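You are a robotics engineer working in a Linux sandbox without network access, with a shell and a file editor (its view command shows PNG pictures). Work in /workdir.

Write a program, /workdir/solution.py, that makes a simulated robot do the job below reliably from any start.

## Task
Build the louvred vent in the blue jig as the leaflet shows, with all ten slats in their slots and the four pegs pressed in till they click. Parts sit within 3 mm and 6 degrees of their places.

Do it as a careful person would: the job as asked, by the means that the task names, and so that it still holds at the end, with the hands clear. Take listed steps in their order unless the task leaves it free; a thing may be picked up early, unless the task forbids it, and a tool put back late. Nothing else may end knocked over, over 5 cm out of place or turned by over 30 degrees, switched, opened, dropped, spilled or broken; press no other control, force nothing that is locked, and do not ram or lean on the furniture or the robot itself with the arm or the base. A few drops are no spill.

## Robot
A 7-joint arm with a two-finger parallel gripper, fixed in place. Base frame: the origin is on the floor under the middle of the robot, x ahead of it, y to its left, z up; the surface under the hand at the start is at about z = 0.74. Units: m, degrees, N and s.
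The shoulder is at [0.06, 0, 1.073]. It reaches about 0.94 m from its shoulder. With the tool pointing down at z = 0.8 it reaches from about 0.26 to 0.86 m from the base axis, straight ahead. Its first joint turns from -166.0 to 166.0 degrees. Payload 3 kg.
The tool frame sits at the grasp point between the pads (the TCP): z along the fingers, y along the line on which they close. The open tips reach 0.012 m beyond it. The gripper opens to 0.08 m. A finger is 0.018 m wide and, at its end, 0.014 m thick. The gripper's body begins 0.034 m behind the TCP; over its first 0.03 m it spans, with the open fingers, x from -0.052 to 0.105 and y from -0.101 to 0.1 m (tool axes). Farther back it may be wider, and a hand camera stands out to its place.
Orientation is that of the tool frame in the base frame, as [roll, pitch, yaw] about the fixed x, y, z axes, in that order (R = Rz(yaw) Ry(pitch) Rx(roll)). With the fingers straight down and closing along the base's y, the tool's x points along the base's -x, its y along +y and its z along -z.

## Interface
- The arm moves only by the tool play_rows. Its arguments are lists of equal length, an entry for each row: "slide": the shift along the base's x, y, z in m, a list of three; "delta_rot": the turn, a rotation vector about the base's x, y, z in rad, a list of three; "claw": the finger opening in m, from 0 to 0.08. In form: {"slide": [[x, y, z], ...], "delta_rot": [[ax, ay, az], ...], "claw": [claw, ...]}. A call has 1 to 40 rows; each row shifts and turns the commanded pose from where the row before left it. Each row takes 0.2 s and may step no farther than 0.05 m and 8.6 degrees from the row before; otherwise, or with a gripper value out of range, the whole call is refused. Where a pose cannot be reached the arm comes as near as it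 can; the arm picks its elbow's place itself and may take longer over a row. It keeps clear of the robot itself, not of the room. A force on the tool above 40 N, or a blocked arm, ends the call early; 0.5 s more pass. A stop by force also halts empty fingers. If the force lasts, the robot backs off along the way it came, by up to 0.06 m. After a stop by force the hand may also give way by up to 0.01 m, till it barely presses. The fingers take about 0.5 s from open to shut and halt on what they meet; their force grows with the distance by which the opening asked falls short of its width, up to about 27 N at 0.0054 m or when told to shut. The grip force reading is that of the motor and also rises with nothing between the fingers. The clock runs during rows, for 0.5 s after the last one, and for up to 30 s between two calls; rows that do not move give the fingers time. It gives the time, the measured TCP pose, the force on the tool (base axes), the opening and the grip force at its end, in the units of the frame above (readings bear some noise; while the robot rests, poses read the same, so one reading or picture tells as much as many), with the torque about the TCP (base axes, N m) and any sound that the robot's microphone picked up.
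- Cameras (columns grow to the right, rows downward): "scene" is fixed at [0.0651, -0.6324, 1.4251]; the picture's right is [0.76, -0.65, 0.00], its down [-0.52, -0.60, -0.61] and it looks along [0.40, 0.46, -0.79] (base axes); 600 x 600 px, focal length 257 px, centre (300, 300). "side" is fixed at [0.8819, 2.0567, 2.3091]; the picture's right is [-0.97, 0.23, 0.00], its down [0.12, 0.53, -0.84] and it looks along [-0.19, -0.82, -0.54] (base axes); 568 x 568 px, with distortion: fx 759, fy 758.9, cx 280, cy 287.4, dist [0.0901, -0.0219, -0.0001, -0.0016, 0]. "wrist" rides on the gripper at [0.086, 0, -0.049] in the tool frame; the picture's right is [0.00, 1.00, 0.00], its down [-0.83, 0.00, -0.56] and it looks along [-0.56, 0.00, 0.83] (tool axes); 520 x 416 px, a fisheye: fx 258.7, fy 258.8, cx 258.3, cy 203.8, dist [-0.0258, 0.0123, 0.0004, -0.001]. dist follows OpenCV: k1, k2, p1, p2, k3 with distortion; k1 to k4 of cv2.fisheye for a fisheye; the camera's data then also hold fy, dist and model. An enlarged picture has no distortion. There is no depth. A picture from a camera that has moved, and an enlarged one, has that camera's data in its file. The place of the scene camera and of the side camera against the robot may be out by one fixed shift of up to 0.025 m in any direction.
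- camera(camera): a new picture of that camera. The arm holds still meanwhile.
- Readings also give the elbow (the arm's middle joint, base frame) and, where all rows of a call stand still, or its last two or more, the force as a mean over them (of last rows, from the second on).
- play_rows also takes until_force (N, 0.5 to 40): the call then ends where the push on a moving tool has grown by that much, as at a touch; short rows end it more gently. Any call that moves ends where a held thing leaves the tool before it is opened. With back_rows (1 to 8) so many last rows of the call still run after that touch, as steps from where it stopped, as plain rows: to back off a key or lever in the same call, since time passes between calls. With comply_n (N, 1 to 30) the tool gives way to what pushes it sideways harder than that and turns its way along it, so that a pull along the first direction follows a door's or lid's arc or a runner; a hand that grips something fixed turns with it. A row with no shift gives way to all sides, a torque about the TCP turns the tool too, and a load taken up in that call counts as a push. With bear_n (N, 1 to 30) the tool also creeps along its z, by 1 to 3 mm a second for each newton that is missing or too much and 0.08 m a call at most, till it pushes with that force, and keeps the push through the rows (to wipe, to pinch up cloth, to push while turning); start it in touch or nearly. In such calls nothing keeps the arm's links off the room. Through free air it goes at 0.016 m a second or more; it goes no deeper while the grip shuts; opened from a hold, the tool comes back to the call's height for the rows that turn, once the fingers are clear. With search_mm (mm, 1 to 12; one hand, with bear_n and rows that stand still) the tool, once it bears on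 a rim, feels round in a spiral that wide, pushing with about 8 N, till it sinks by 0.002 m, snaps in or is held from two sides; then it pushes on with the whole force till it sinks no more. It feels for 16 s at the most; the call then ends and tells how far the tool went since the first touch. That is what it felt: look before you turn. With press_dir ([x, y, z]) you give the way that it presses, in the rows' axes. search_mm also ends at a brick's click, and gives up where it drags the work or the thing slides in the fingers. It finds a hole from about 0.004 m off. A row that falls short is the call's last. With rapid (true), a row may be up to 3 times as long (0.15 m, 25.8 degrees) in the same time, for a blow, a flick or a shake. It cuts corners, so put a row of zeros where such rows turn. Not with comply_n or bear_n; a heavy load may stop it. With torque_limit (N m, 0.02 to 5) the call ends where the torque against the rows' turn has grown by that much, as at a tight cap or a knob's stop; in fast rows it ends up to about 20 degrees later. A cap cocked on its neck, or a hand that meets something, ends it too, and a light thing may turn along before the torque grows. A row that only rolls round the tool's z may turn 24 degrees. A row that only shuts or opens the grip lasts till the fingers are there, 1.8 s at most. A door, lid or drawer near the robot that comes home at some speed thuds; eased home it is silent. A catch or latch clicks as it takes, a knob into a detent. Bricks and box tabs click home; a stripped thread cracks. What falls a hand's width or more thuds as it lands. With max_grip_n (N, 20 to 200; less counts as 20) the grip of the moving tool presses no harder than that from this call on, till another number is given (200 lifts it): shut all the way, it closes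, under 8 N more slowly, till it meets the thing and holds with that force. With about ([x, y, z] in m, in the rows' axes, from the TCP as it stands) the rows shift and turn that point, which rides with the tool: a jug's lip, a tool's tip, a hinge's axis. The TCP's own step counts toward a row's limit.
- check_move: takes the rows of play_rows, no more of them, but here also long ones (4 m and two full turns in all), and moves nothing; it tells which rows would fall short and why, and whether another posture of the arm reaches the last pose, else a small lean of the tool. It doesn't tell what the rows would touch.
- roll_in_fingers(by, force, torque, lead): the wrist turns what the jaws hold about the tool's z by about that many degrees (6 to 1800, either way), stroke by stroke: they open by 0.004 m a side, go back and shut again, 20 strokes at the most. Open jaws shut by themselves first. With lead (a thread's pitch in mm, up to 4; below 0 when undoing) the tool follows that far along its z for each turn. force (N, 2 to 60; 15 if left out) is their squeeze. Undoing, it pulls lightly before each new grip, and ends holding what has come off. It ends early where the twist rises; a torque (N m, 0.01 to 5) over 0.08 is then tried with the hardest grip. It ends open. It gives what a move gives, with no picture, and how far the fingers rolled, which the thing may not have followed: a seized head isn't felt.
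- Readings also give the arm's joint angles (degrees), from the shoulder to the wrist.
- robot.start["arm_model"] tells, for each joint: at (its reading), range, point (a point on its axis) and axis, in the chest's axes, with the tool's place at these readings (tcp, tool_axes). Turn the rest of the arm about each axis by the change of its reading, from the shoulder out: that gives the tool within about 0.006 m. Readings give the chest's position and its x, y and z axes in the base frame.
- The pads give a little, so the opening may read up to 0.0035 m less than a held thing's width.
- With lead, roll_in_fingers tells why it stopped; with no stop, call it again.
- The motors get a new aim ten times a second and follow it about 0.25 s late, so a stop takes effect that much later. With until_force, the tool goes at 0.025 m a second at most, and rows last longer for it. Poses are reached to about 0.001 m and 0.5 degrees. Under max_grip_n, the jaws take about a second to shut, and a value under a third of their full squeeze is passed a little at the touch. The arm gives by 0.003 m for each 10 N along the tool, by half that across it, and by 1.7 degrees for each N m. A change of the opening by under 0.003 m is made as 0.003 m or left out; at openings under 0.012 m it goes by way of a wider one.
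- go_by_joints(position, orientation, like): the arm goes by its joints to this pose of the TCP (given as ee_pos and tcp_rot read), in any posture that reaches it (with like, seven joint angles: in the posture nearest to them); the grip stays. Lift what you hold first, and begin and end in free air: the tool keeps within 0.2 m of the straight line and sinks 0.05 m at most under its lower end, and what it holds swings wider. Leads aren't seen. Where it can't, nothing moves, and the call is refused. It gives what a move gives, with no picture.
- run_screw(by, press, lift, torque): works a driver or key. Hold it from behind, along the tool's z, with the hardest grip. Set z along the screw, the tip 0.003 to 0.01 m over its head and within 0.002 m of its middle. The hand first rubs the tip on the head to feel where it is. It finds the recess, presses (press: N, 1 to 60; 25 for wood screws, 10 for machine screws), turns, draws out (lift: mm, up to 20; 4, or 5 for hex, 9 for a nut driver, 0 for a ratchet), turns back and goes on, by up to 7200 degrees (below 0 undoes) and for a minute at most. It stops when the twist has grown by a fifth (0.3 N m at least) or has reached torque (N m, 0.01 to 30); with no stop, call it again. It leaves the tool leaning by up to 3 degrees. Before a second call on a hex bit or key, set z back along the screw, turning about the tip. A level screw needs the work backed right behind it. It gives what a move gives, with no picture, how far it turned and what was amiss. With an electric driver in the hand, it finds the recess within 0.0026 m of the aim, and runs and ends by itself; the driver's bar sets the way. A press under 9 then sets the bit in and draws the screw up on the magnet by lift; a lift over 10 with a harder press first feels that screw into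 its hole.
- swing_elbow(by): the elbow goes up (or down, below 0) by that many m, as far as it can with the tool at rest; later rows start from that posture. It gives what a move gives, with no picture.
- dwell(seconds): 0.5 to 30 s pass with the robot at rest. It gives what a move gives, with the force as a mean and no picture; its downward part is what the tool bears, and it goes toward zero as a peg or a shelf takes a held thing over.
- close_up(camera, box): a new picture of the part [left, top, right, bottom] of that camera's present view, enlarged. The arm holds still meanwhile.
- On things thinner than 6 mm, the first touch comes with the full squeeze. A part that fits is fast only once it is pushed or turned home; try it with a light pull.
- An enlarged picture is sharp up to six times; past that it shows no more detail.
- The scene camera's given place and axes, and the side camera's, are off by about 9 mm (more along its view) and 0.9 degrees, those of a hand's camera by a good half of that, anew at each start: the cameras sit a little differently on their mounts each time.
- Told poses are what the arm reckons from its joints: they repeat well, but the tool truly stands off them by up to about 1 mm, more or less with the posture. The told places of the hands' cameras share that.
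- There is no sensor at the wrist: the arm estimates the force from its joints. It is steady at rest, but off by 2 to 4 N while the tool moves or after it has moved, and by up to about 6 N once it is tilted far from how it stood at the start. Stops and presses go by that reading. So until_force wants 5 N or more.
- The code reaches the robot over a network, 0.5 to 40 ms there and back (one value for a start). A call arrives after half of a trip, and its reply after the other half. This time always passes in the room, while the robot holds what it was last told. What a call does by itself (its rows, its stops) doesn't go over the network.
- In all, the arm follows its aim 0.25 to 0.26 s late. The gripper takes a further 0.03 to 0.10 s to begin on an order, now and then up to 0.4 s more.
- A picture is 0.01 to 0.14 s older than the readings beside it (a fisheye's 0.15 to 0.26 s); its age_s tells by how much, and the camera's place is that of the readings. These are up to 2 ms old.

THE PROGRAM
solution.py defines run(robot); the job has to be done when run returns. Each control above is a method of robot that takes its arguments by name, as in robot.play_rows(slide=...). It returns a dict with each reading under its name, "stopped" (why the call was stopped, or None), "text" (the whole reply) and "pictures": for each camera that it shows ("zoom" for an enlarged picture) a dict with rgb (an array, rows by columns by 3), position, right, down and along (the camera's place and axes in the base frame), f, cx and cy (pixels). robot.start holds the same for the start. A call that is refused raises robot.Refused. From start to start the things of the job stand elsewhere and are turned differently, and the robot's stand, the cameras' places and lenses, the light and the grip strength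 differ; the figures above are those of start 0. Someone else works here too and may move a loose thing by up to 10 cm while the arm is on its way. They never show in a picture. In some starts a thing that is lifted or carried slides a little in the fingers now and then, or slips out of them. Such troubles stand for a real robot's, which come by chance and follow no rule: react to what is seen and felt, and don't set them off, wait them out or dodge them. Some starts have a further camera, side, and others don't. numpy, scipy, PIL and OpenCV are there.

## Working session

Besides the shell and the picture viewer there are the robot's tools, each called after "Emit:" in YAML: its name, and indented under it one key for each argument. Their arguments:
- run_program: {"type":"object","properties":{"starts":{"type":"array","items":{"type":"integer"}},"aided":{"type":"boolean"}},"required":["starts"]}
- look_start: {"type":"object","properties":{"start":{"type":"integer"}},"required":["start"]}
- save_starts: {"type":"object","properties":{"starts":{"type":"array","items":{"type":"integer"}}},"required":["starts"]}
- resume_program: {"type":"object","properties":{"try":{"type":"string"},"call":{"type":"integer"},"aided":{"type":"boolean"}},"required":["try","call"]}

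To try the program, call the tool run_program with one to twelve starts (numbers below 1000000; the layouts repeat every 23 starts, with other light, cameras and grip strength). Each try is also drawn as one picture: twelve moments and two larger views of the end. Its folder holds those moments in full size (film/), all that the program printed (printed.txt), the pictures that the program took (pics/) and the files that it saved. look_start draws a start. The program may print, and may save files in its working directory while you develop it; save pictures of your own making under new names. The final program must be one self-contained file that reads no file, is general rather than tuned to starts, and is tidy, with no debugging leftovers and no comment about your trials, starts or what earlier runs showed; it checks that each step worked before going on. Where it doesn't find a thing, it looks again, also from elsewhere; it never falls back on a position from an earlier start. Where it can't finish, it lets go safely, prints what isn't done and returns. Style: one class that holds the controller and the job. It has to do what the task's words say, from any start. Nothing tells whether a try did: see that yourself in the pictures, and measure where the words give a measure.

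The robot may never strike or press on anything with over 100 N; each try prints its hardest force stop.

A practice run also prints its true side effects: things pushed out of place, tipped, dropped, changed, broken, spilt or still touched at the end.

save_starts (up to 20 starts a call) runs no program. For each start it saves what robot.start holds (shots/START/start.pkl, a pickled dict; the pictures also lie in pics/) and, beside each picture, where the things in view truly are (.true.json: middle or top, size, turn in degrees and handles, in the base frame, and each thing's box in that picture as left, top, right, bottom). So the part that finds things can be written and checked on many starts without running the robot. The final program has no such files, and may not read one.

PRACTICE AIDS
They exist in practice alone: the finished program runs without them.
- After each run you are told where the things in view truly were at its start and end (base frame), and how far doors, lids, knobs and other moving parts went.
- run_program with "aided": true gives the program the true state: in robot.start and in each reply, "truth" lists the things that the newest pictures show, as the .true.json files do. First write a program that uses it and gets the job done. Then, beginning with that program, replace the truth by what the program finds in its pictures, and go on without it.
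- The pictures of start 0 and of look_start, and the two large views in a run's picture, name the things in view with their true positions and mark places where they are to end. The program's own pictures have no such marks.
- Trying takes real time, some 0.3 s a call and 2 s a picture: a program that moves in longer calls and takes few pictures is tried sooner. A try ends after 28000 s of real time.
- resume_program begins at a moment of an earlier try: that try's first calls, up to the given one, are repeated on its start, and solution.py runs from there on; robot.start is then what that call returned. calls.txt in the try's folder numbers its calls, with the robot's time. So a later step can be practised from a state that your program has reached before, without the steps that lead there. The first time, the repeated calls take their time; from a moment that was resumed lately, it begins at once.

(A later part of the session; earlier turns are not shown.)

Emit:
run_program:
  starts: [69,70,71,72,73,74,75,76,77,78,79,80]

```text
start 69: the program ran to its end; ended at 1416 s after 790 calls; force stops 0; side effects: none; picture: runs/050_start69/film.png
truly, at the start (base frame, m): near louvre stile middle [0.467, 0.048, 0.76], turned 177.0 degrees; dovetailed rail middle [0.508, 0.239, 0.76], turned 1.0 degrees; cover strip middle [0.297, -0.226, 0.746], turned -92.0 degrees; louvre slat middle [0.293, 0.237, 0.77], turned 148.0 degrees; louvre slat middle [0.323, 0.223, 0.77], turned 148.0 degrees; louvre slat middle [0.353, 0.209, 0.77], turned 148.0 degrees; louvre slat middle [0.383, 0.195, 0.77], turned 148.0 degrees; louvre slat middle [0.413, 0.181, 0.77], turned 148.0 degrees; far louvre stile middle [0.55, -0.461, 0.76], turned -2.0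 degrees; dovetailed rail middle [0.486, -0.599, 0.76], turned -5.0 degrees; cover strip middle [0.614, -0.212, 0.746], turned 87.0 degrees; louvre slat middle [0.287, -0.632, 0.77], turned 0.0 degrees; louvre slat middle [0.32, -0.631, 0.77], turned 0.0 degrees; louvre slat middle [0.352, -0.629, 0.77], turned 0.0 degrees; louvre slat middle [0.385, -0.628, 0.77], turned 0.0 degrees; louvre slat middle [0.418, -0.626, 0.77], turned 0.0 degrees
truly, at the end (base frame, m): near louvre stile middle [0.365, -0.21, 0.769], turned -90.0 degrees; dovetailed rail middle [0.445, -0.042, 0.769], turned -90.0 degrees; cover strip middle [0.366, -0.21, 0.795], turned -90.0 degrees; louvre slat middle [0.446, -0.336, 0.769], turned 90.0 degrees; louvre slat middle [0.445, -0.168, 0.769], turned 90.0 degrees; louvre slat middle [0.445, -0.14, 0.769], turned 90.0 degrees; louvre slat middle [0.446, -0.112, 0.769], turned 90.0 degrees; louvre slat middle [0.445, -0.084, 0.769], turned 90.0 degrees; far louvre stile middle [0.525, -0.21, 0.769], turned -90.0 degrees; dovetailed rail middle [0.446, -0.378, 0.769], turned -90.0 degrees; cover strip middle [0.526, -0.21, 0.795], turned 90.0 degrees; louvre slat middle [0.446, -0.308, 0.769], turned 90.0 degrees; louvre slat middle [0.446, -0.28, 0.769], turned 90.0 degrees; louvre slat middle [0.446, -0.252, 0.769], turned 90.0 degrees; louvre slat middle [0.445, -0.224, 0.769], turned 90.0 degrees; louvre slat middle [0.446, -0.196, 0.769], turned 90.0 degrees
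The vent is built.

start 70: the program ran to its end; ended at 1882 s after 1021 calls; force stops 0; side effects: none; picture: runs/050_start70/film.png
truly, at the start (base frame, m): near louvre stile middle [0.277, 0.577, 0.76], turned -135.0 degrees; dovetailed rail middle [0.282, 0.837, 0.76], turned 42.0 degrees; cover strip middle [0.345, 0.259, 0.746], turned -44.0 degrees; louvre slat middle [0.021, 0.558, 0.77], turned -94.0 degrees; louvre slat middle [0.042, 0.583, 0.77], turned -94.0 degrees; louvre slat middle [0.064, 0.608, 0.77], turned -93.0 degrees; louvre slat middle [0.085, 0.633, 0.77], turned -94.0 degrees; louvre slat middle [0.107, 0.658, 0.77], turned -94.0 degrees; far louvre stile middle [0.797, 0.362, 0.76], turned -42.0 degrees; dovetailed rail middle [0.812, 0.124, 0.76], turned 44.0 degrees; cover strip middle [0.634, 0.437, 0.746], turned 134.0 degrees; louvre slat middle [0.624, -0.026, 0.77], turned -135.0 degrees; louvre slat middle [0.646, -0.001, 0.77], turned -135.0 degrees; louvre slat middle [0.667, 0.024, 0.77], turned -135.0 degrees; louvre slat middle [0.689, 0.049, 0.77], turned -135.0 degrees; louvre slat middle [0.711, 0.074, 0.77], turned -135.0 degrees
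truly, at the end (base frame, m): near louvre stile middle [0.407, 0.322, 0.769], turned -45.0 degrees; dovetailed rail middle [0.345, 0.497, 0.769], turned 135.0 degrees; cover strip middle [0.407, 0.322, 0.795], turned -45.0 degrees; louvre slat middle [0.552, 0.289, 0.769], turned -45.0 degrees; louvre slat middle [0.532, 0.309, 0.769], turned 135.0 degrees; louvre slat middle [0.414, 0.428, 0.769], turned 135.0 degrees; louvre slat middle [0.394, 0.448, 0.769], turned 135.0 degrees; louvre slat middle [0.375, 0.468, 0.769], turned 135.0 degrees; far louvre stile middle [0.52, 0.435, 0.769], turned -45.0 degrees; dovetailed rail middle [0.583, 0.26, 0.769], turned 135.0 degrees; cover strip middle [0.521, 0.435, 0.795], turned 135.0 degrees; louvre slat middle [0.512, 0.329, 0.769], turned 135.0 degrees; louvre slat middle [0.493, 0.349, 0.769], turned 135.0 degrees; louvre slat middle [0.473, 0.369, 0.769], turned 135.0 degrees; louvre slat middle [0.454, 0.389, 0.769], turned 135.0 degrees; louvre slat middle [0.434, 0.408, 0.769], turned 135.0 degrees
Setback: the slat slipped out of the fingers.
Setback: the peg slipped out of the fingers.
Setback: the peg slipped out of the fingers.
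The vent is built.

start 71: the program ran to its end; ended at 1513 s after 866 calls; force stops 0; side effects: none; picture: runs/050_start71/film.png
truly, at the start (base frame, m): near louvre stile middle [0.501, 0.186, 0.76], turned 0.0 degrees; dovetailed rail middle [0.651, 0.382, 0.76], turned -96.0 degrees; cover strip middle [0.34, -0.046, 0.746], turned -89.0 degrees; louvre slat middle [0.355, 0.322, 0.77], turned 180.0 degrees; louvre slat middle [0.387, 0.329, 0.77], turned 180.0 degrees; louvre slat middle [0.419, 0.337, 0.77], turned 180.0 degrees; louvre slat middle [0.451, 0.345, 0.77], turned 180.0 degrees; louvre slat middle [0.483, 0.353, 0.77], turned 180.0 degrees; far louvre stile middle [0.52, -0.382, 0.76], turned 0.0 degrees; dovetailed rail middle [0.638, -0.605, 0.76], turned -86.0 degrees; cover strip middle [0.74, -0.062, 0.746], turned 91.0 degrees; louvre slat middle [0.356, -0.509, 0.77], turned -145.0 degrees; louvre slat middle [0.389, -0.505, 0.77], turned -145.0 degrees; louvre slat middle [0.422, -0.501, 0.77], turned -145.0 degrees; louvre slat middle [0.454, -0.497, 0.77], turned -145.0 degrees; louvre slat middle [0.487, -0.492, 0.77], turned -145.0 degrees
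truly, at the end (base frame, m): near louvre stile middle [0.415, -0.11, 0.769], turned -90.0 degrees; dovetailed rail middle [0.496, 0.058, 0.769], turned 90.0 degrees; cover strip middle [0.416, -0.111, 0.795], turned -90.0 degrees; louvre slat middle [0.495, -0.04, 0.769], turned 90.0 degrees; louvre slat middle [0.495, -0.012, 0.769], turned 90.0 degrees; louvre slat middle [0.495, 0.016, 0.769], turned 90.0 degrees; louvre slat middle [0.495, -0.208, 0.769], turned 90.0 degrees; louvre slat middle [0.496, -0.236, 0.769], turned 90.0 degrees; far louvre stile middle [0.575, -0.111, 0.769], turned -90.0 degrees; dovetailed rail middle [0.495, -0.278, 0.769], turned 90.0 degrees; cover strip middle [0.576, -0.111, 0.795], turned 90.0 degrees; louvre slat middle [0.495, -0.18, 0.769], turned 90.0 degrees; louvre slat middle [0.495, -0.152, 0.769], turned 90.0 degrees; louvre slat middle [0.495, -0.124, 0.769], turned 90.0 degrees; louvre slat middle [0.495, -0.096, 0.769], turned 90.0 degrees; louvre slat middle [0.495, -0.068, 0.769], turned 90.0 degrees
The vent is built.

start 72: the program ran to its end; ended at 1501 s after 838 calls; force stops 0; side effects: none; picture: runs/050_start72/film.png
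truly, at the start (base frame, m): near louvre stile middle [0.332, 0.466, 0.76], turned 45.0 degrees; dovetailed rail middle [0.231, 0.614, 0.76], turned 49.0 degrees; cover strip middle [0.373, 0.168, 0.746], turned -38.0 degrees; louvre slat middle [0.094, 0.467, 0.77], turned -137.0 degrees; louvre slat middle [0.118, 0.489, 0.77], turned -137.0 degrees; louvre slat middle [0.142, 0.512, 0.77], turned -135.0 degrees; louvre slat middle [0.166, 0.535, 0.77], turned -138.0 degrees; louvre slat middle [0.19, 0.558, 0.77], turned -137.0 degrees; far louvre stile middle [0.834, 0.286, 0.76], turned -46.0 degrees; dovetailed rail middle [0.854, -0.007, 0.76], turned 49.0 degrees; cover strip middle [0.611, 0.385, 0.746], turned -44.0 degrees; louvre slat middle [0.666, -0.103, 0.77], turned -135.0 degrees; louvre slat middle [0.694, -0.084, 0.77], turned -135.0 degrees; louvre slat middle [0.721, -0.065, 0.77], turned -135.0 degrees; louvre slat middle [0.748, -0.046, 0.77], turned -135.0 degrees; louvre slat middle [0.775, -0.028, 0.77], turned -135.0 degrees
truly, at the end (base frame, m): near louvre stile middle [0.442, 0.216, 0.769], turned -45.0 degrees; dovetailed rail middle [0.38, 0.391, 0.769], turned -45.0 degrees; cover strip middle [0.442, 0.216, 0.795], turned -45.0 degrees; louvre slat middle [0.587, 0.183, 0.769], turned 135.0 degrees; louvre slat middle [0.468, 0.302, 0.769], turned 135.0 degrees; louvre slat middle [0.449, 0.322, 0.769], turned 135.0 degrees; louvre slat middle [0.429, 0.342, 0.769], turned 135.0 degrees; louvre slat middle [0.409, 0.362, 0.769], turned 135.0 degrees; far louvre stile middle [0.555, 0.329, 0.769], turned -45.0 degrees; dovetailed rail middle [0.617, 0.154, 0.769], turned -45.0 degrees; cover strip middle [0.555, 0.329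, 0.795], turned -45.0 degrees; louvre slat middle [0.567, 0.203, 0.769], turned 135.0 degrees; louvre slat middle [0.548, 0.223, 0.769], turned 135.0 degrees; louvre slat middle [0.488, 0.282, 0.769], turned 135.0 degrees; louvre slat middle [0.508, 0.263, 0.769], turned 135.0 degrees; louvre slat middle [0.528, 0.243, 0.769], turned 135.0 degrees
Setback: the rail is no longer where it was.
The vent is built.

start 73: the program ran to its end; ended at 1388 s after 787 calls; force stops 1, the hardest at 45 N; side effects: none; picture: runs/050_start73/film.png
truly, at the start (base frame, m): near louvre stile middle [0.47, 0.162, 0.76], turned 180.0 degrees; dovetailed rail middle [0.501, 0.332, 0.76], turned 6.0 degrees; cover strip middle [0.263, -0.091, 0.746], turned -91.0 degrees; louvre slat middle [0.27, 0.281, 0.77], turned 90.0 degrees; louvre slat middle [0.303, 0.279, 0.77], turned 90.0 degrees; louvre slat middle [0.336, 0.276, 0.77], turned 90.0 degrees; louvre slat middle [0.369, 0.274, 0.77], turned 90.0 degrees; louvre slat middle [0.402, 0.271, 0.77], turned 90.0 degrees; far louvre stile middle [0.435, -0.376, 0.76], turned 2.0 degrees; dovetailed rail middle [0.497, -0.605, 0.76], turned 168.0 degrees; cover strip middle [0.631, -0.123, 0.746], turned -93.0 degrees; louvre slat middle [0.287, -0.492, 0.77], turned 180.0 degrees; louvre slat middle [0.32, -0.491, 0.77], turned 180.0 degrees; louvre slat middle [0.353, -0.491, 0.77], turned 180.0 degrees; louvre slat middle [0.386, -0.49, 0.77], turned 180.0 degrees; louvre slat middle [0.419, -0.49, 0.77], turned 180.0 degrees
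truly, at the end (base frame, m): near louvre stile middle [0.365, -0.11, 0.769], turned -90.0 degrees; dovetailed rail middle [0.446, 0.057, 0.769], turned -90.0 degrees; cover strip middle [0.366, -0.11, 0.795], turned -90.0 degrees; louvre slat middle [0.445, -0.236, 0.769], turned 90.0 degrees; louvre slat middle [0.445, -0.068, 0.769], turned 90.0 degrees; louvre slat middle [0.445, -0.04, 0.769], turned 90.0 degrees; louvre slat middle [0.446, -0.012, 0.769], turned 90.0 degrees; louvre slat middle [0.445, 0.016, 0.769], turned 90.0 degrees; far louvre stile middle [0.525, -0.111, 0.769], turned -90.0 degrees; dovetailed rail middle [0.446, -0.279, 0.769], turned -90.0 degrees; cover strip middle [0.526, -0.111, 0.795], turned -90.0 degrees; louvre slat middle [0.445, -0.208, 0.769], turned 90.0 degrees; louvre slat middle [0.445, -0.18, 0.769], turned 90.0 degrees; louvre slat middle [0.446, -0.152, 0.769], turned 90.0 degrees; louvre slat middle [0.445, -0.124, 0.769], turned 90.0 degrees; louvre slat middle [0.445, -0.096, 0.769], turned 90.0 degrees
The vent is built.

start 74: the program ran to its end; ended at 1348 s after 770 calls; force stops 0; side effects: none; picture: runs/050_start74/film.png
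truly, at the start (base frame, m): near louvre stile middle [0.487, 0.129, 0.76], turned -180.0 degrees; dovetailed rail middle [0.545, 0.255, 0.76], turned 0.0 degrees; cover strip middle [0.336, -0.139, 0.746], turned -91.0 degrees; louvre slat middle [0.33, 0.253, 0.77], turned 180.0 degrees; louvre slat middle [0.36, 0.267, 0.77], turned 180.0 degrees; louvre slat middle [0.39, 0.28, 0.77], turned 180.0 degrees; louvre slat middle [0.42, 0.293, 0.77], turned 180.0 degrees; louvre slat middle [0.451, 0.306, 0.77], turned 180.0 degrees; far louvre stile middle [0.52, -0.432, 0.76], turned 0.0 degrees; dovetailed rail middle [0.534, -0.582, 0.76], turned -3.0 degrees; cover strip middle [0.677, -0.111, 0.746], turned -85.0 degrees; louvre slat middle [0.33, -0.541, 0.77], turned 179.0 degrees; louvre slat middle [0.363, -0.54, 0.77], turned 179.0 degrees; louvre slat middle [0.396, -0.54, 0.77], turned 179.0 degrees; louvre slat middle [0.429, -0.54, 0.77], turned 179.0 degrees; louvre slat middle [0.462, -0.539, 0.77], turned 179.0 degrees
truly, at the end (base frame, m): near louvre stile middle [0.415, -0.159, 0.769], turned -90.0 degrees; dovetailed rail middle [0.495, 0.009, 0.769], turned -90.0 degrees; cover strip middle [0.415, -0.159, 0.795], turned -90.0 degrees; louvre slat middle [0.495, -0.061, 0.769], turned 90.0 degrees; louvre slat middle [0.496, -0.033, 0.769], turned 90.0 degrees; louvre slat middle [0.495, -0.089, 0.769], turned 90.0 degrees; louvre slat middle [0.496, -0.257, 0.769], turned 90.0 degrees; louvre slat middle [0.495, -0.285, 0.769], turned 90.0 degrees; far louvre stile middle [0.575, -0.159, 0.769], turned -90.0 degrees; dovetailed rail middle [0.495, -0.327, 0.769], turned -90.0 degrees; cover strip middle [0.575, -0.159, 0.795],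 turned -90.0 degrees; louvre slat middle [0.495, -0.229, 0.769], turned 90.0 degrees; louvre slat middle [0.495, -0.201, 0.769], turned 90.0 degrees; louvre slat middle [0.495, -0.173, 0.769], turned 90.0 degrees; louvre slat middle [0.496, -0.145, 0.769], turned 90.0 degrees; louvre slat middle [0.495, -0.117, 0.769], turned 90.0 degrees
The vent is built.

start 75: the program ran to its end; ended at 2071 s after 1216 calls; force stops 0; side effects: none; picture: runs/050_start75/film.png
truly, at the start (base frame, m): near louvre stile middle [0.52, 0.157, 0.76], turned -180.0 degrees; dovetailed rail middle [0.537, 0.329, 0.76], turned -13.0 degrees; cover strip middle [0.353, -0.12, 0.746], turned 90.0 degrees; louvre slat middle [0.317, 0.315, 0.77], turned 176.0 degrees; louvre slat middle [0.35, 0.319, 0.77], turned 176.0 degrees; louvre slat middle [0.382, 0.324, 0.77], turned 180.0 degrees; louvre slat middle [0.415, 0.328, 0.77], turned 176.0 degrees; louvre slat middle [0.448, 0.333, 0.77], turned 176.0 degrees; far louvre stile middle [0.556, -0.386, 0.76], turned -1.0 degrees; dovetailed rail middle [0.557, -0.558, 0.76], turned 1.0 degrees; cover strip middle [0.64, -0.118, 0.746], turned -88.0 degrees; louvre slat middle [0.348, -0.495, 0.77], turned 180.0 degrees; louvre slat middle [0.379, -0.507, 0.77], turned 180.0 degrees; louvre slat middle [0.409, -0.52, 0.77], turned 180.0 degrees; louvre slat middle [0.44, -0.532, 0.77], turned 180.0 degrees; louvre slat middle [0.47, -0.545, 0.77], turned 180.0 degrees
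truly, at the end (base frame, m): near louvre stile middle [0.415, -0.11, 0.769], turned -90.0 degrees; dovetailed rail middle [0.495, 0.059, 0.769], turned 90.0 degrees; cover strip middle [0.415, -0.109, 0.795], turned 90.0 degrees; louvre slat middle [0.496, -0.235, 0.769], turned 90.0 degrees; louvre slat middle [0.495, -0.067, 0.769], turned 90.0 degrees; louvre slat middle [0.495, -0.039, 0.769], turned -90.0 degrees; louvre slat middle [0.495, -0.011, 0.769], turned 90.0 degrees; louvre slat middle [0.494, 0.017, 0.769], turned 90.0 degrees; far louvre stile middle [0.575, -0.109, 0.769], turned -90.0 degrees; dovetailed rail middle [0.495, -0.277, 0.769], turned 90.0 degrees; cover strip middle [0.576, -0.109, 0.795], turned -90.0 degrees; louvre slat middle [0.495, -0.095, 0.769], turned 90.0 degrees; louvre slat middle [0.495, -0.123, 0.769], turned 90.0 degrees; louvre slat middle [0.495, -0.151, 0.769], turned 90.0 degrees; louvre slat middle [0.495, -0.179, 0.769], turned 90.0 degrees; louvre slat middle [0.495, -0.207, 0.769], turned 90.0 degrees
Setback: the slat slipped out of the fingers.
Setback: the slat did not go into its place.
Setback: the slat did not go into its place.
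Setback: the slat slipped out of the fingers.
The vent is built.

start 76: the program ran to its end; ended at 1323 s after 760 calls; force stops 0; side effects: none; picture: runs/050_start76/film.png
truly, at the start (base frame, m): near louvre stile middle [0.47, 0.162, 0.76], turned 180.0 degrees; dovetailed rail middle [0.657, 0.338, 0.76], turned -179.0 degrees; cover strip middle [0.287, -0.135, 0.746], turned -94.0 degrees; louvre slat middle [0.345, 0.354, 0.77], turned 90.0 degrees; louvre slat middle [0.374, 0.338, 0.77], turned 90.0 degrees; louvre slat middle [0.403, 0.321, 0.77], turned 90.0 degrees; louvre slat middle [0.431, 0.305, 0.77], turned 90.0 degrees; louvre slat middle [0.46, 0.289, 0.77], turned 90.0 degrees; far louvre stile middle [0.47, -0.382, 0.76], turned 0.0 degrees; dovetailed rail middle [0.553, -0.572, 0.76], turned -100.0 degrees; cover strip middle [0.657, -0.086, 0.746], turned -94.0 degrees; louvre slat middle [0.277, -0.497, 0.77], turned 0.0 degrees; louvre slat middle [0.309, -0.504, 0.77], turned 0.0 degrees; louvre slat middle [0.341, -0.51, 0.77], turned 0.0 degrees; louvre slat middle [0.374, -0.517, 0.77], turned 0.0 degrees; louvre slat middle [0.406, -0.523, 0.77], turned 0.0 degrees
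truly, at the end (base frame, m): near louvre stile middle [0.365, -0.11, 0.769], turned -90.0 degrees; dovetailed rail middle [0.445, 0.058, 0.769], turned 90.0 degrees; cover strip middle [0.365, -0.11, 0.795], turned -90.0 degrees; louvre slat middle [0.446, -0.235, 0.769], turned 90.0 degrees; louvre slat middle [0.445, -0.067, 0.769], turned 90.0 degrees; louvre slat middle [0.445, -0.039, 0.769], turned 90.0 degrees; louvre slat middle [0.445, -0.011, 0.769], turned 90.0 degrees; louvre slat middle [0.445, 0.017, 0.769], turned 90.0 degrees; far louvre stile middle [0.525, -0.109, 0.769], turned -90.0 degrees; dovetailed rail middle [0.445, -0.278, 0.769], turned -90.0 degrees; cover strip middle [0.525, -0.11, 0.795], turned -90.0 degrees; louvre slat middle [0.444, -0.207, 0.769], turned 90.0 degrees; louvre slat middle [0.445, -0.179, 0.769], turned 90.0 degrees; louvre slat middle [0.445, -0.123, 0.769], turned 90.0 degrees; louvre slat middle [0.444, -0.095, 0.769], turned 90.0 degrees; louvre slat middle [0.444, -0.151, 0.769], turned 90.0 degrees
Setback: the slat is no longer where it was.
The vent is built.

start 77: the program ran to its end; ended at 1434 s after 800 calls; force stops 0; side effects: none; picture: runs/050_start77/film.png
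truly, at the start (base frame, m): near louvre stile middle [0.521, 0.081, 0.76], turned 180.0 degrees; dovetailed rail middle [0.506, 0.285, 0.76], turned 179.0 degrees; cover strip middle [0.354, -0.155, 0.746], turned -89.0 degrees; louvre slat middle [0.315, 0.235, 0.77], turned 143.0 degrees; louvre slat middle [0.348, 0.237, 0.77], turned 143.0 degrees; louvre slat middle [0.381, 0.239, 0.77], turned 143.0 degrees; louvre slat middle [0.414, 0.241, 0.77], turned 141.0 degrees; louvre slat middle [0.447, 0.243, 0.77], turned 143.0 degrees; far louvre stile middle [0.593, -0.423, 0.76], turned -7.0 degrees; dovetailed rail middle [0.606, -0.666, 0.76], turned -113.0 degrees; cover strip middle [0.655, -0.15, 0.746], turned -87.0 degrees; louvre slat middle [0.305, -0.583, 0.77], turned -159.0 degrees; louvre slat middle [0.338, -0.582, 0.77], turned -159.0 degrees; louvre slat middle [0.371, -0.582, 0.77], turned -159.0 degrees; louvre slat middle [0.404, -0.582, 0.77], turned -159.0 degrees; louvre slat middle [0.437, -0.581, 0.77], turned -159.0 degrees
truly, at the end (base frame, m): near louvre stile middle [0.415, -0.16, 0.769], turned -90.0 degrees; dovetailed rail middle [0.495, 0.008, 0.769], turned -90.0 degrees; cover strip middle [0.414, -0.16, 0.795], turned -90.0 degrees; louvre slat middle [0.494, -0.286, 0.769], turned 90.0 degrees; louvre slat middle [0.496, -0.118, 0.769], turned 90.0 degrees; louvre slat middle [0.495, -0.09, 0.769], turned 90.0 degrees; louvre slat middle [0.494, -0.062, 0.769], turned 90.0 degrees; louvre slat middle [0.494, -0.034, 0.769], turned 90.0 degrees; far louvre stile middle [0.575, -0.16, 0.769], turned -90.0 degrees; dovetailed rail middle [0.495, -0.328, 0.769], turned 90.0 degrees; cover strip middle [0.575, -0.161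, 0.795], turned 90.0 degrees; louvre slat middle [0.495, -0.258, 0.769], turned 90.0 degrees; louvre slat middle [0.495, -0.23, 0.769], turned 90.0 degrees; louvre slat middle [0.495, -0.202, 0.769], turned 90.0 degrees; louvre slat middle [0.494, -0.174, 0.769], turned 90.0 degrees; louvre slat middle [0.495, -0.146, 0.769], turned 90.0 degrees
The vent is built.

start 78: the program ran to its end; ended at 1596 s after 875 calls; force stops 0; side effects: none; picture: runs/050_start78/film.png
truly, at the start (base frame, m): near louvre stile middle [0.518, 0.154, 0.76], turned 176.0 degrees; dovetailed rail middle [0.538, 0.295, 0.76], turned -11.0 degrees; cover strip middle [0.355, -0.091, 0.746], turned -91.0 degrees; louvre slat middle [0.316, 0.324, 0.77], turned 179.0 degrees; louvre slat middle [0.349, 0.322, 0.77], turned 179.0 degrees; louvre slat middle [0.382, 0.321, 0.77], turned 180.0 degrees; louvre slat middle [0.415, 0.319, 0.77], turned 178.0 degrees; louvre slat middle [0.448, 0.317, 0.77], turned 179.0 degrees; far louvre stile middle [0.559, -0.363, 0.76], turned 4.0 degrees; dovetailed rail middle [0.659, -0.625, 0.76], turned -88.0 degrees; cover strip middle [0.683, -0.113, 0.746], turned -90.0 degrees; louvre slat middle [0.313, -0.541, 0.77], turned 180.0 degrees; louvre slat middle [0.346, -0.543, 0.77], turned 180.0 degrees; louvre slat middle [0.379, -0.545, 0.77], turned 180.0 degrees; louvre slat middle [0.412, -0.546, 0.77], turned 180.0 degrees; louvre slat middle [0.445, -0.548, 0.77], turned 180.0 degrees
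truly, at the end (base frame, m): near louvre stile middle [0.415, -0.11, 0.769], turned -90.0 degrees; dovetailed rail middle [0.495, 0.058, 0.769], turned -90.0 degrees; cover strip middle [0.416, -0.11, 0.795], turned -90.0 degrees; louvre slat middle [0.495, -0.235, 0.769], turned 90.0 degrees; louvre slat middle [0.495, -0.067, 0.769], turned 90.0 degrees; louvre slat middle [0.495, -0.039, 0.769], turned 90.0 degrees; louvre slat middle [0.496, -0.011, 0.769], turned 90.0 degrees; louvre slat middle [0.495, 0.017, 0.769], turned 90.0 degrees; far louvre stile middle [0.575, -0.109, 0.769], turned -90.0 degrees; dovetailed rail middle [0.495, -0.278, 0.769], turned 90.0 degrees; cover strip middle [0.576, -0.11, 0.795], turned -90.0 degrees; louvre slat middle [0.495, -0.207, 0.769], turned 90.0 degrees; louvre slat middle [0.495, -0.179, 0.769], turned 90.0 degrees; louvre slat middle [0.495, -0.151, 0.769], turned 90.0 degrees; louvre slat middle [0.495, -0.123, 0.769], turned 90.0 degrees; louvre slat middle [0.495, -0.095, 0.769], turned 90.0 degrees
Setback: the strip slipped out of the fingers.
Setback: the strip slipped out of the fingers.
Setback: the peg slipped out of the fingers.
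The vent is built.

start 79: the program ran to its end; ended at 1528 s after 862 calls; force stops 0; side effects: none; picture: runs/050_start79/film.png
truly, at the start (base frame, m): near louvre stile middle [0.553, 0.18, 0.76], turned -179.0 degrees; dovetailed rail middle [0.551, 0.363, 0.76], turned 0.0 degrees; cover strip middle [0.358, -0.06, 0.746], turned -89.0 degrees; louvre slat middle [0.323, 0.318, 0.77], turned 178.0 degrees; louvre slat middle [0.356, 0.32, 0.77], turned 178.0 degrees; louvre slat middle [0.389, 0.322, 0.77], turned 180.0 degrees; louvre slat middle [0.422, 0.323, 0.77], turned 177.0 degrees; louvre slat middle [0.455, 0.325, 0.77], turned 178.0 degrees; far louvre stile middle [0.503, -0.31, 0.76], turned 4.0 degrees; dovetailed rail middle [0.729, -0.566, 0.76], turned 160.0 degrees; cover strip middle [0.65, -0.057, 0.746], turned -85.0 degrees; louvre slat middle [0.331, -0.441, 0.77], turned -180.0 degrees; louvre slat middle [0.364, -0.441, 0.77], turned -180.0 degrees; louvre slat middle [0.397, -0.44, 0.77], turned -180.0 degrees; louvre slat middle [0.43, -0.44, 0.77], turned -180.0 degrees; louvre slat middle [0.463, -0.439, 0.77], turned -180.0 degrees
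truly, at the end (base frame, m): near louvre stile middle [0.415, -0.059, 0.769], turned -90.0 degrees; dovetailed rail middle [0.495, 0.109, 0.769], turned 90.0 degrees; cover strip middle [0.576, -0.059, 0.795], turned 90.0 degrees; louvre slat middle [0.495, -0.185, 0.769], turned 90.0 degrees; louvre slat middle [0.495, -0.017, 0.769], turned 90.0 degrees; louvre slat middle [0.495, 0.011, 0.769], turned 90.0 degrees; louvre slat middle [0.495, 0.039, 0.769], turned 90.0 degrees; louvre slat middle [0.495, 0.067, 0.769], turned 90.0 degrees; far louvre stile middle [0.575, -0.059, 0.769], turned -90.0 degrees; dovetailed rail middle [0.496, -0.227, 0.769], turned 90.0 degrees; cover strip middle [0.416, -0.06, 0.795], turned -90.0 degrees; louvre slat middle [0.495, -0.157, 0.769], turned 90.0 degrees; louvre slat middle [0.495, -0.129, 0.769], turned 90.0 degrees; louvre slat middle [0.496, -0.101, 0.769], turned 90.0 degrees; louvre slat middle [0.495, -0.073, 0.769], turned 90.0 degrees; louvre slat middle [0.495, -0.045, 0.769], turned 90.0 degrees
Setback: the rail slipped out of the fingers.
The vent is built.

start 80: the program ran to its end; ended at 1509 s after 841 calls; force stops 0; side effects: none; picture: runs/050_start80/film.png
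truly, at the start (base frame, m): near louvre stile middle [0.285, 0.489, 0.76], turned -136.0 degrees; dovetailed rail middle [0.164, 0.642, 0.76], turned 50.0 degrees; cover strip middle [0.341, 0.201, 0.746], turned -46.0 degrees; louvre slat middle [0.04, 0.473, 0.77], turned -98.0 degrees; louvre slat middle [0.06, 0.499, 0.77], turned -98.0 degrees; louvre slat middle [0.079, 0.526, 0.77], turned -96.0 degrees; louvre slat middle [0.099, 0.552, 0.77], turned -98.0 degrees; louvre slat middle [0.118, 0.579, 0.77], turned -98.0 degrees; far louvre stile middle [0.665, 0.109, 0.76], turned 46.0 degrees; dovetailed rail middle [0.791, 0.017, 0.76], turned 54.0 degrees; cover strip middle [0.59, 0.458, 0.746], turned -60.0 degrees; louvre slat middle [0.613, -0.104, 0.77], turned -132.0 degrees; louvre slat middle [0.638, -0.083, 0.77], turned -132.0 degrees; louvre slat middle [0.664, -0.062, 0.77], turned -132.0 degrees; louvre slat middle [0.689, -0.041, 0.77], turned -132.0 degrees; louvre slat middle [0.715, -0.02, 0.77], turned -132.0 degrees
truly, at the end (base frame, m): near louvre stile middle [0.406, 0.251, 0.769], turned -45.0 degrees; dovetailed rail middle [0.344, 0.427, 0.769], turned 135.0 degrees; cover strip middle [0.406, 0.251, 0.795], turned -45.0 degrees; louvre slat middle [0.551, 0.219, 0.769], turned 135.0 degrees; louvre slat middle [0.434, 0.338, 0.769], turned 135.0 degrees; louvre slat middle [0.413, 0.357, 0.769], turned 135.0 degrees; louvre slat middle [0.393, 0.377, 0.769], turned 135.0 degrees; louvre slat middle [0.373, 0.397, 0.769], turned 135.0 degrees; far louvre stile middle [0.52, 0.365, 0.769], turned -45.0 degrees; dovetailed rail middle [0.582, 0.189, 0.769], turned 135.0 degrees; cover strip middle [0.52, 0.365, 0.795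], turned -45.0 degrees; louvre slat middle [0.532, 0.238, 0.769], turned 135.0 degrees; louvre slat middle [0.512, 0.259, 0.769], turned 135.0 degrees; louvre slat middle [0.493, 0.279, 0.769], turned 135.0 degrees; louvre slat middle [0.472, 0.298, 0.769], turned 135.0 degrees; louvre slat middle [0.453, 0.318, 0.769], turned 135.0 degrees
Setback: the peg slipped out of the fingers.
The vent is built.
```

```bash
cd /workdir; for s in 70 73 75 76 78 80; do echo "== $s"; grep -a -v -e drift -e CHECKP -e posture runs/050_start$s/notes.txt | grep -a -B4 -e SETB -e "limit at" | cut -c1-150; done
python3 - <<'E'
import cv2,numpy as np,glob
ims=[]
for s in range(69,81):
    im=cv2.imread(f'/workdir/runs/050_start{s}/film.png')[600:1000,700:1220]
    ims.append(im)
cv2.imwrite('/tmp/a.png',np.vstack([np.hstack(ims[i:i+4]) for i in (0,4,8)]))
E
```

```text
== 70
[509]    measure near stile 117 0.76 (0.31 -80.53 0.02)
[514] pick slat 119 share 0.63 0.79 (-0.28 -0.02 0 -0 0 -0.28) 17 (0 0 18 0 0 180)
[523]   grip 5.1 (-0.29 -0.77 -0.16 0.11 0.04 -0.21) [0.7, -0.7, -2.5]
[527]       > stopped in row 12: the held thing left the tool; the commanded pose is now the measured one
[527] SETBACK the slat slipped out of the fingers
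--
[755] hole (0.9 -0.48 -10.66)
[758] pick peg 179 share 0.74 0.73 (0.03 -0.19 0.28 -0.04 0 0) 30 (-7.1 0 9.19 0 -50 0)
[766]   grip 14.7 (-0.27 0.07 0.02 0.05 0.06 0.11) [-2.9, 2.7, -0.7]
[770]       > stopped in row 10: the held thing left the tool; the commanded pose is now the measured one
[770] SETBACK the peg slipped out of the fingers
--
[922] hole (-1.12 -0.71 -11.02)
[925] pick peg 208 share 0.87 0.87 (0.05 0.11 0.48 -0.39 0 0.04) 30 (-7.1 0 9.19 0 -50 0)
[931]   grip 14.7 (-0.01 -0.84 0.74 0.09 -0.14 0.1) [-0.5, -2.0, -0.6]
[936]       > stopped in row 21: the held thing left the tool; the commanded pose is now the measured one
[936] SETBACK the peg slipped out of the fingers
== 73
[106]   down (0 0) 0.15 (0.15 0.15) [0.7, -2.0, 1.8] [0.07, 0.27, 0.13]
[111]   placed 36 0.99 (0.36 0.45 0.34 -0.01 0.01 -0.02) (0.37 0.51 0.38)
[112] move aside strip (-18.72 -182.36 -8.8 0 0 178.7) (87.53 -153.89 -8.8 0 0 178.7)
[117] pick strip 38 share 1.0 1.0 (0.06 -0.26 0 0 -0 -0.01) 36 (-40 0 15 -37.42 0 176.07)
[122]       > stopped in row 8: the force on the tool passed its limit at 45 N (the readings are from after the stop); the commanded pose is now the m
== 75
[309]    measure near stile 76 0.78 (-0.64 -80.48 0.02)
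[314] pick slat 78 share 0.6 0.82 (-1.66 -0.99 -0 0 0 -0) 17 (0 0 18 0 0 180)
[317]   grip 5.0 (0.2 -0.05 0.05 0.12 -0.16 0.03) [-1.1, -0.2, -0.3]
[321]       > stopped in row 11: the held thing left the tool; the commanded pose is now the measured one
[321] SETBACK the slat slipped out of the fingers
--
[448]       > stopped in row 4: force
[448]   down (-1.28 9.51) 11.8 (11.82 11.82) [-1.1, -3.1, -2.7] [-0.11, 0.4, -0.4]
[453]       > stopped in row 4: force
[453]   down (1.28 -9.51) 11.9 (11.91 11.91) [-0.8, -3.5, -2.7] [-0.12, 0.48, -0.41]
[454] SETBACK the slat did not go into its place
--
[595]       > stopped in row 4: force
[595]   down (-1.28 9.51) 12.19 (12.23 12.23) [-1.8, -3.3, -1.6] [-0.06, 0.34, -0.61]
[601]       > stopped in row 4: force
[601]   down (1.28 -9.51) 12.29 (12.24 12.24) [-0.6, -3.8, -1.5] [0.02, 0.25, -0.47]
[602] SETBACK the slat did not go into its place
--
[642] pick slat 124 share 0.92 0.91 (-0.21 -0.03 -0.34 0.02 -0.33 0.02) 50 (56.7 13.19 0 -87.75 23.51 -23.51)
[649]   grip 34.6 (-0.81 0.21 0.44 0.18 -0.08 -0.28) [-0.9, -0.2, -3.1]
[655]   in hand 126 (0 -0 0) 0.39 0.39
[656]       > stopped in row 4: the held thing left the tool; the commanded pose is now the measured one
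[656] SETBACK the slat slipped out of the fingers
== 76
[332]   placed 81 0.96 (-0.02 0 -0.23 0 0.01 -0.03)
[332]    measure far stile 81 0.85 (-0.59 79.92 0.06)
[332]    measure near stile 81 0.78 (-0.63 -80.6 -0.05)
[338] pick slat 83 share 0.41 0.69 (-0.89 -0.66 -0 -0 0 -0.52) 17 (0 0 18 0 0 0)
[338] SETBACK the slat is no longer where it was
== 78
[512]    measure rail 120 0.94 (167.66 0.45 -89.93)
[516] pick strip 122 share 1.0 1.0 (0.05 0.39 -0 0 -0 -0.04) 46 (0 0 16.2 0 0 0)
[522]   grip 29.4 (0.31 -0.05 -0.05 -0.01 -0.13 0.15) [3.0, 0.6, -0.3]
[526]       > heard: thud / stopped in row 7: the held thing left the tool; the commanded pose is now the measured one
[526] SETBACK the strip slipped out of the fingers
--
[560]    measure rail 138 0.94 (167.64 0.48 -89.97)
[565] pick strip 140 share 1.0 1.0 (-0.08 0.14 -0 0 -0 -0.05) 46 (-20 0 16.2 0 0 0)
[574]   grip 29.4 (-0.41 0.56 0.05 -0 -0.1 -0.14) [1.8, 0.1, -0.1]
[577]       > stopped in row 4: the held thing left the tool; the commanded pose is now the measured one
[577] SETBACK the strip slipped out of the fingers
--
[789] hole (-0.5 -0.71 -13.01)
[791] pick peg 180 share 0.7 0.7 (0.03 0.32 0.29 -0.04 -0 0) 30 (-7.1 0 9.19 0 -50 0)
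[800]   grip 15.0 (0.61 -0.08 0.58 0.11 -0.44 0.02) [1.3, 2.1, 2.3]
[804]       > stopped in row 6: the held thing left the tool; the commanded pose is now the measured one
[804] SETBACK the peg slipped out of the fingers
== 80
[140] move aside peg (260.39 -37.5 -0.87 66.28 60.19 -77.61) (287.5 -36.74 -0.85 47.59 73.99 -52.86)
[142] pick peg 41 share 0.83 0.83 (0.08 1.12 0.5 -0.46 0 0.07) 30 (-9.45 0 7.99 -120.44 -0 133.77)
[148]   grip 14.6 (-0.13 0.02 0.21 0.11 -0.02 -0.12) [2.0, -0.7, 0.3]
[152]       > stopped in row 10: the held thing left the tool; the commanded pose is now the measured one
[152] SETBACK the peg slipped out of the fingers
```

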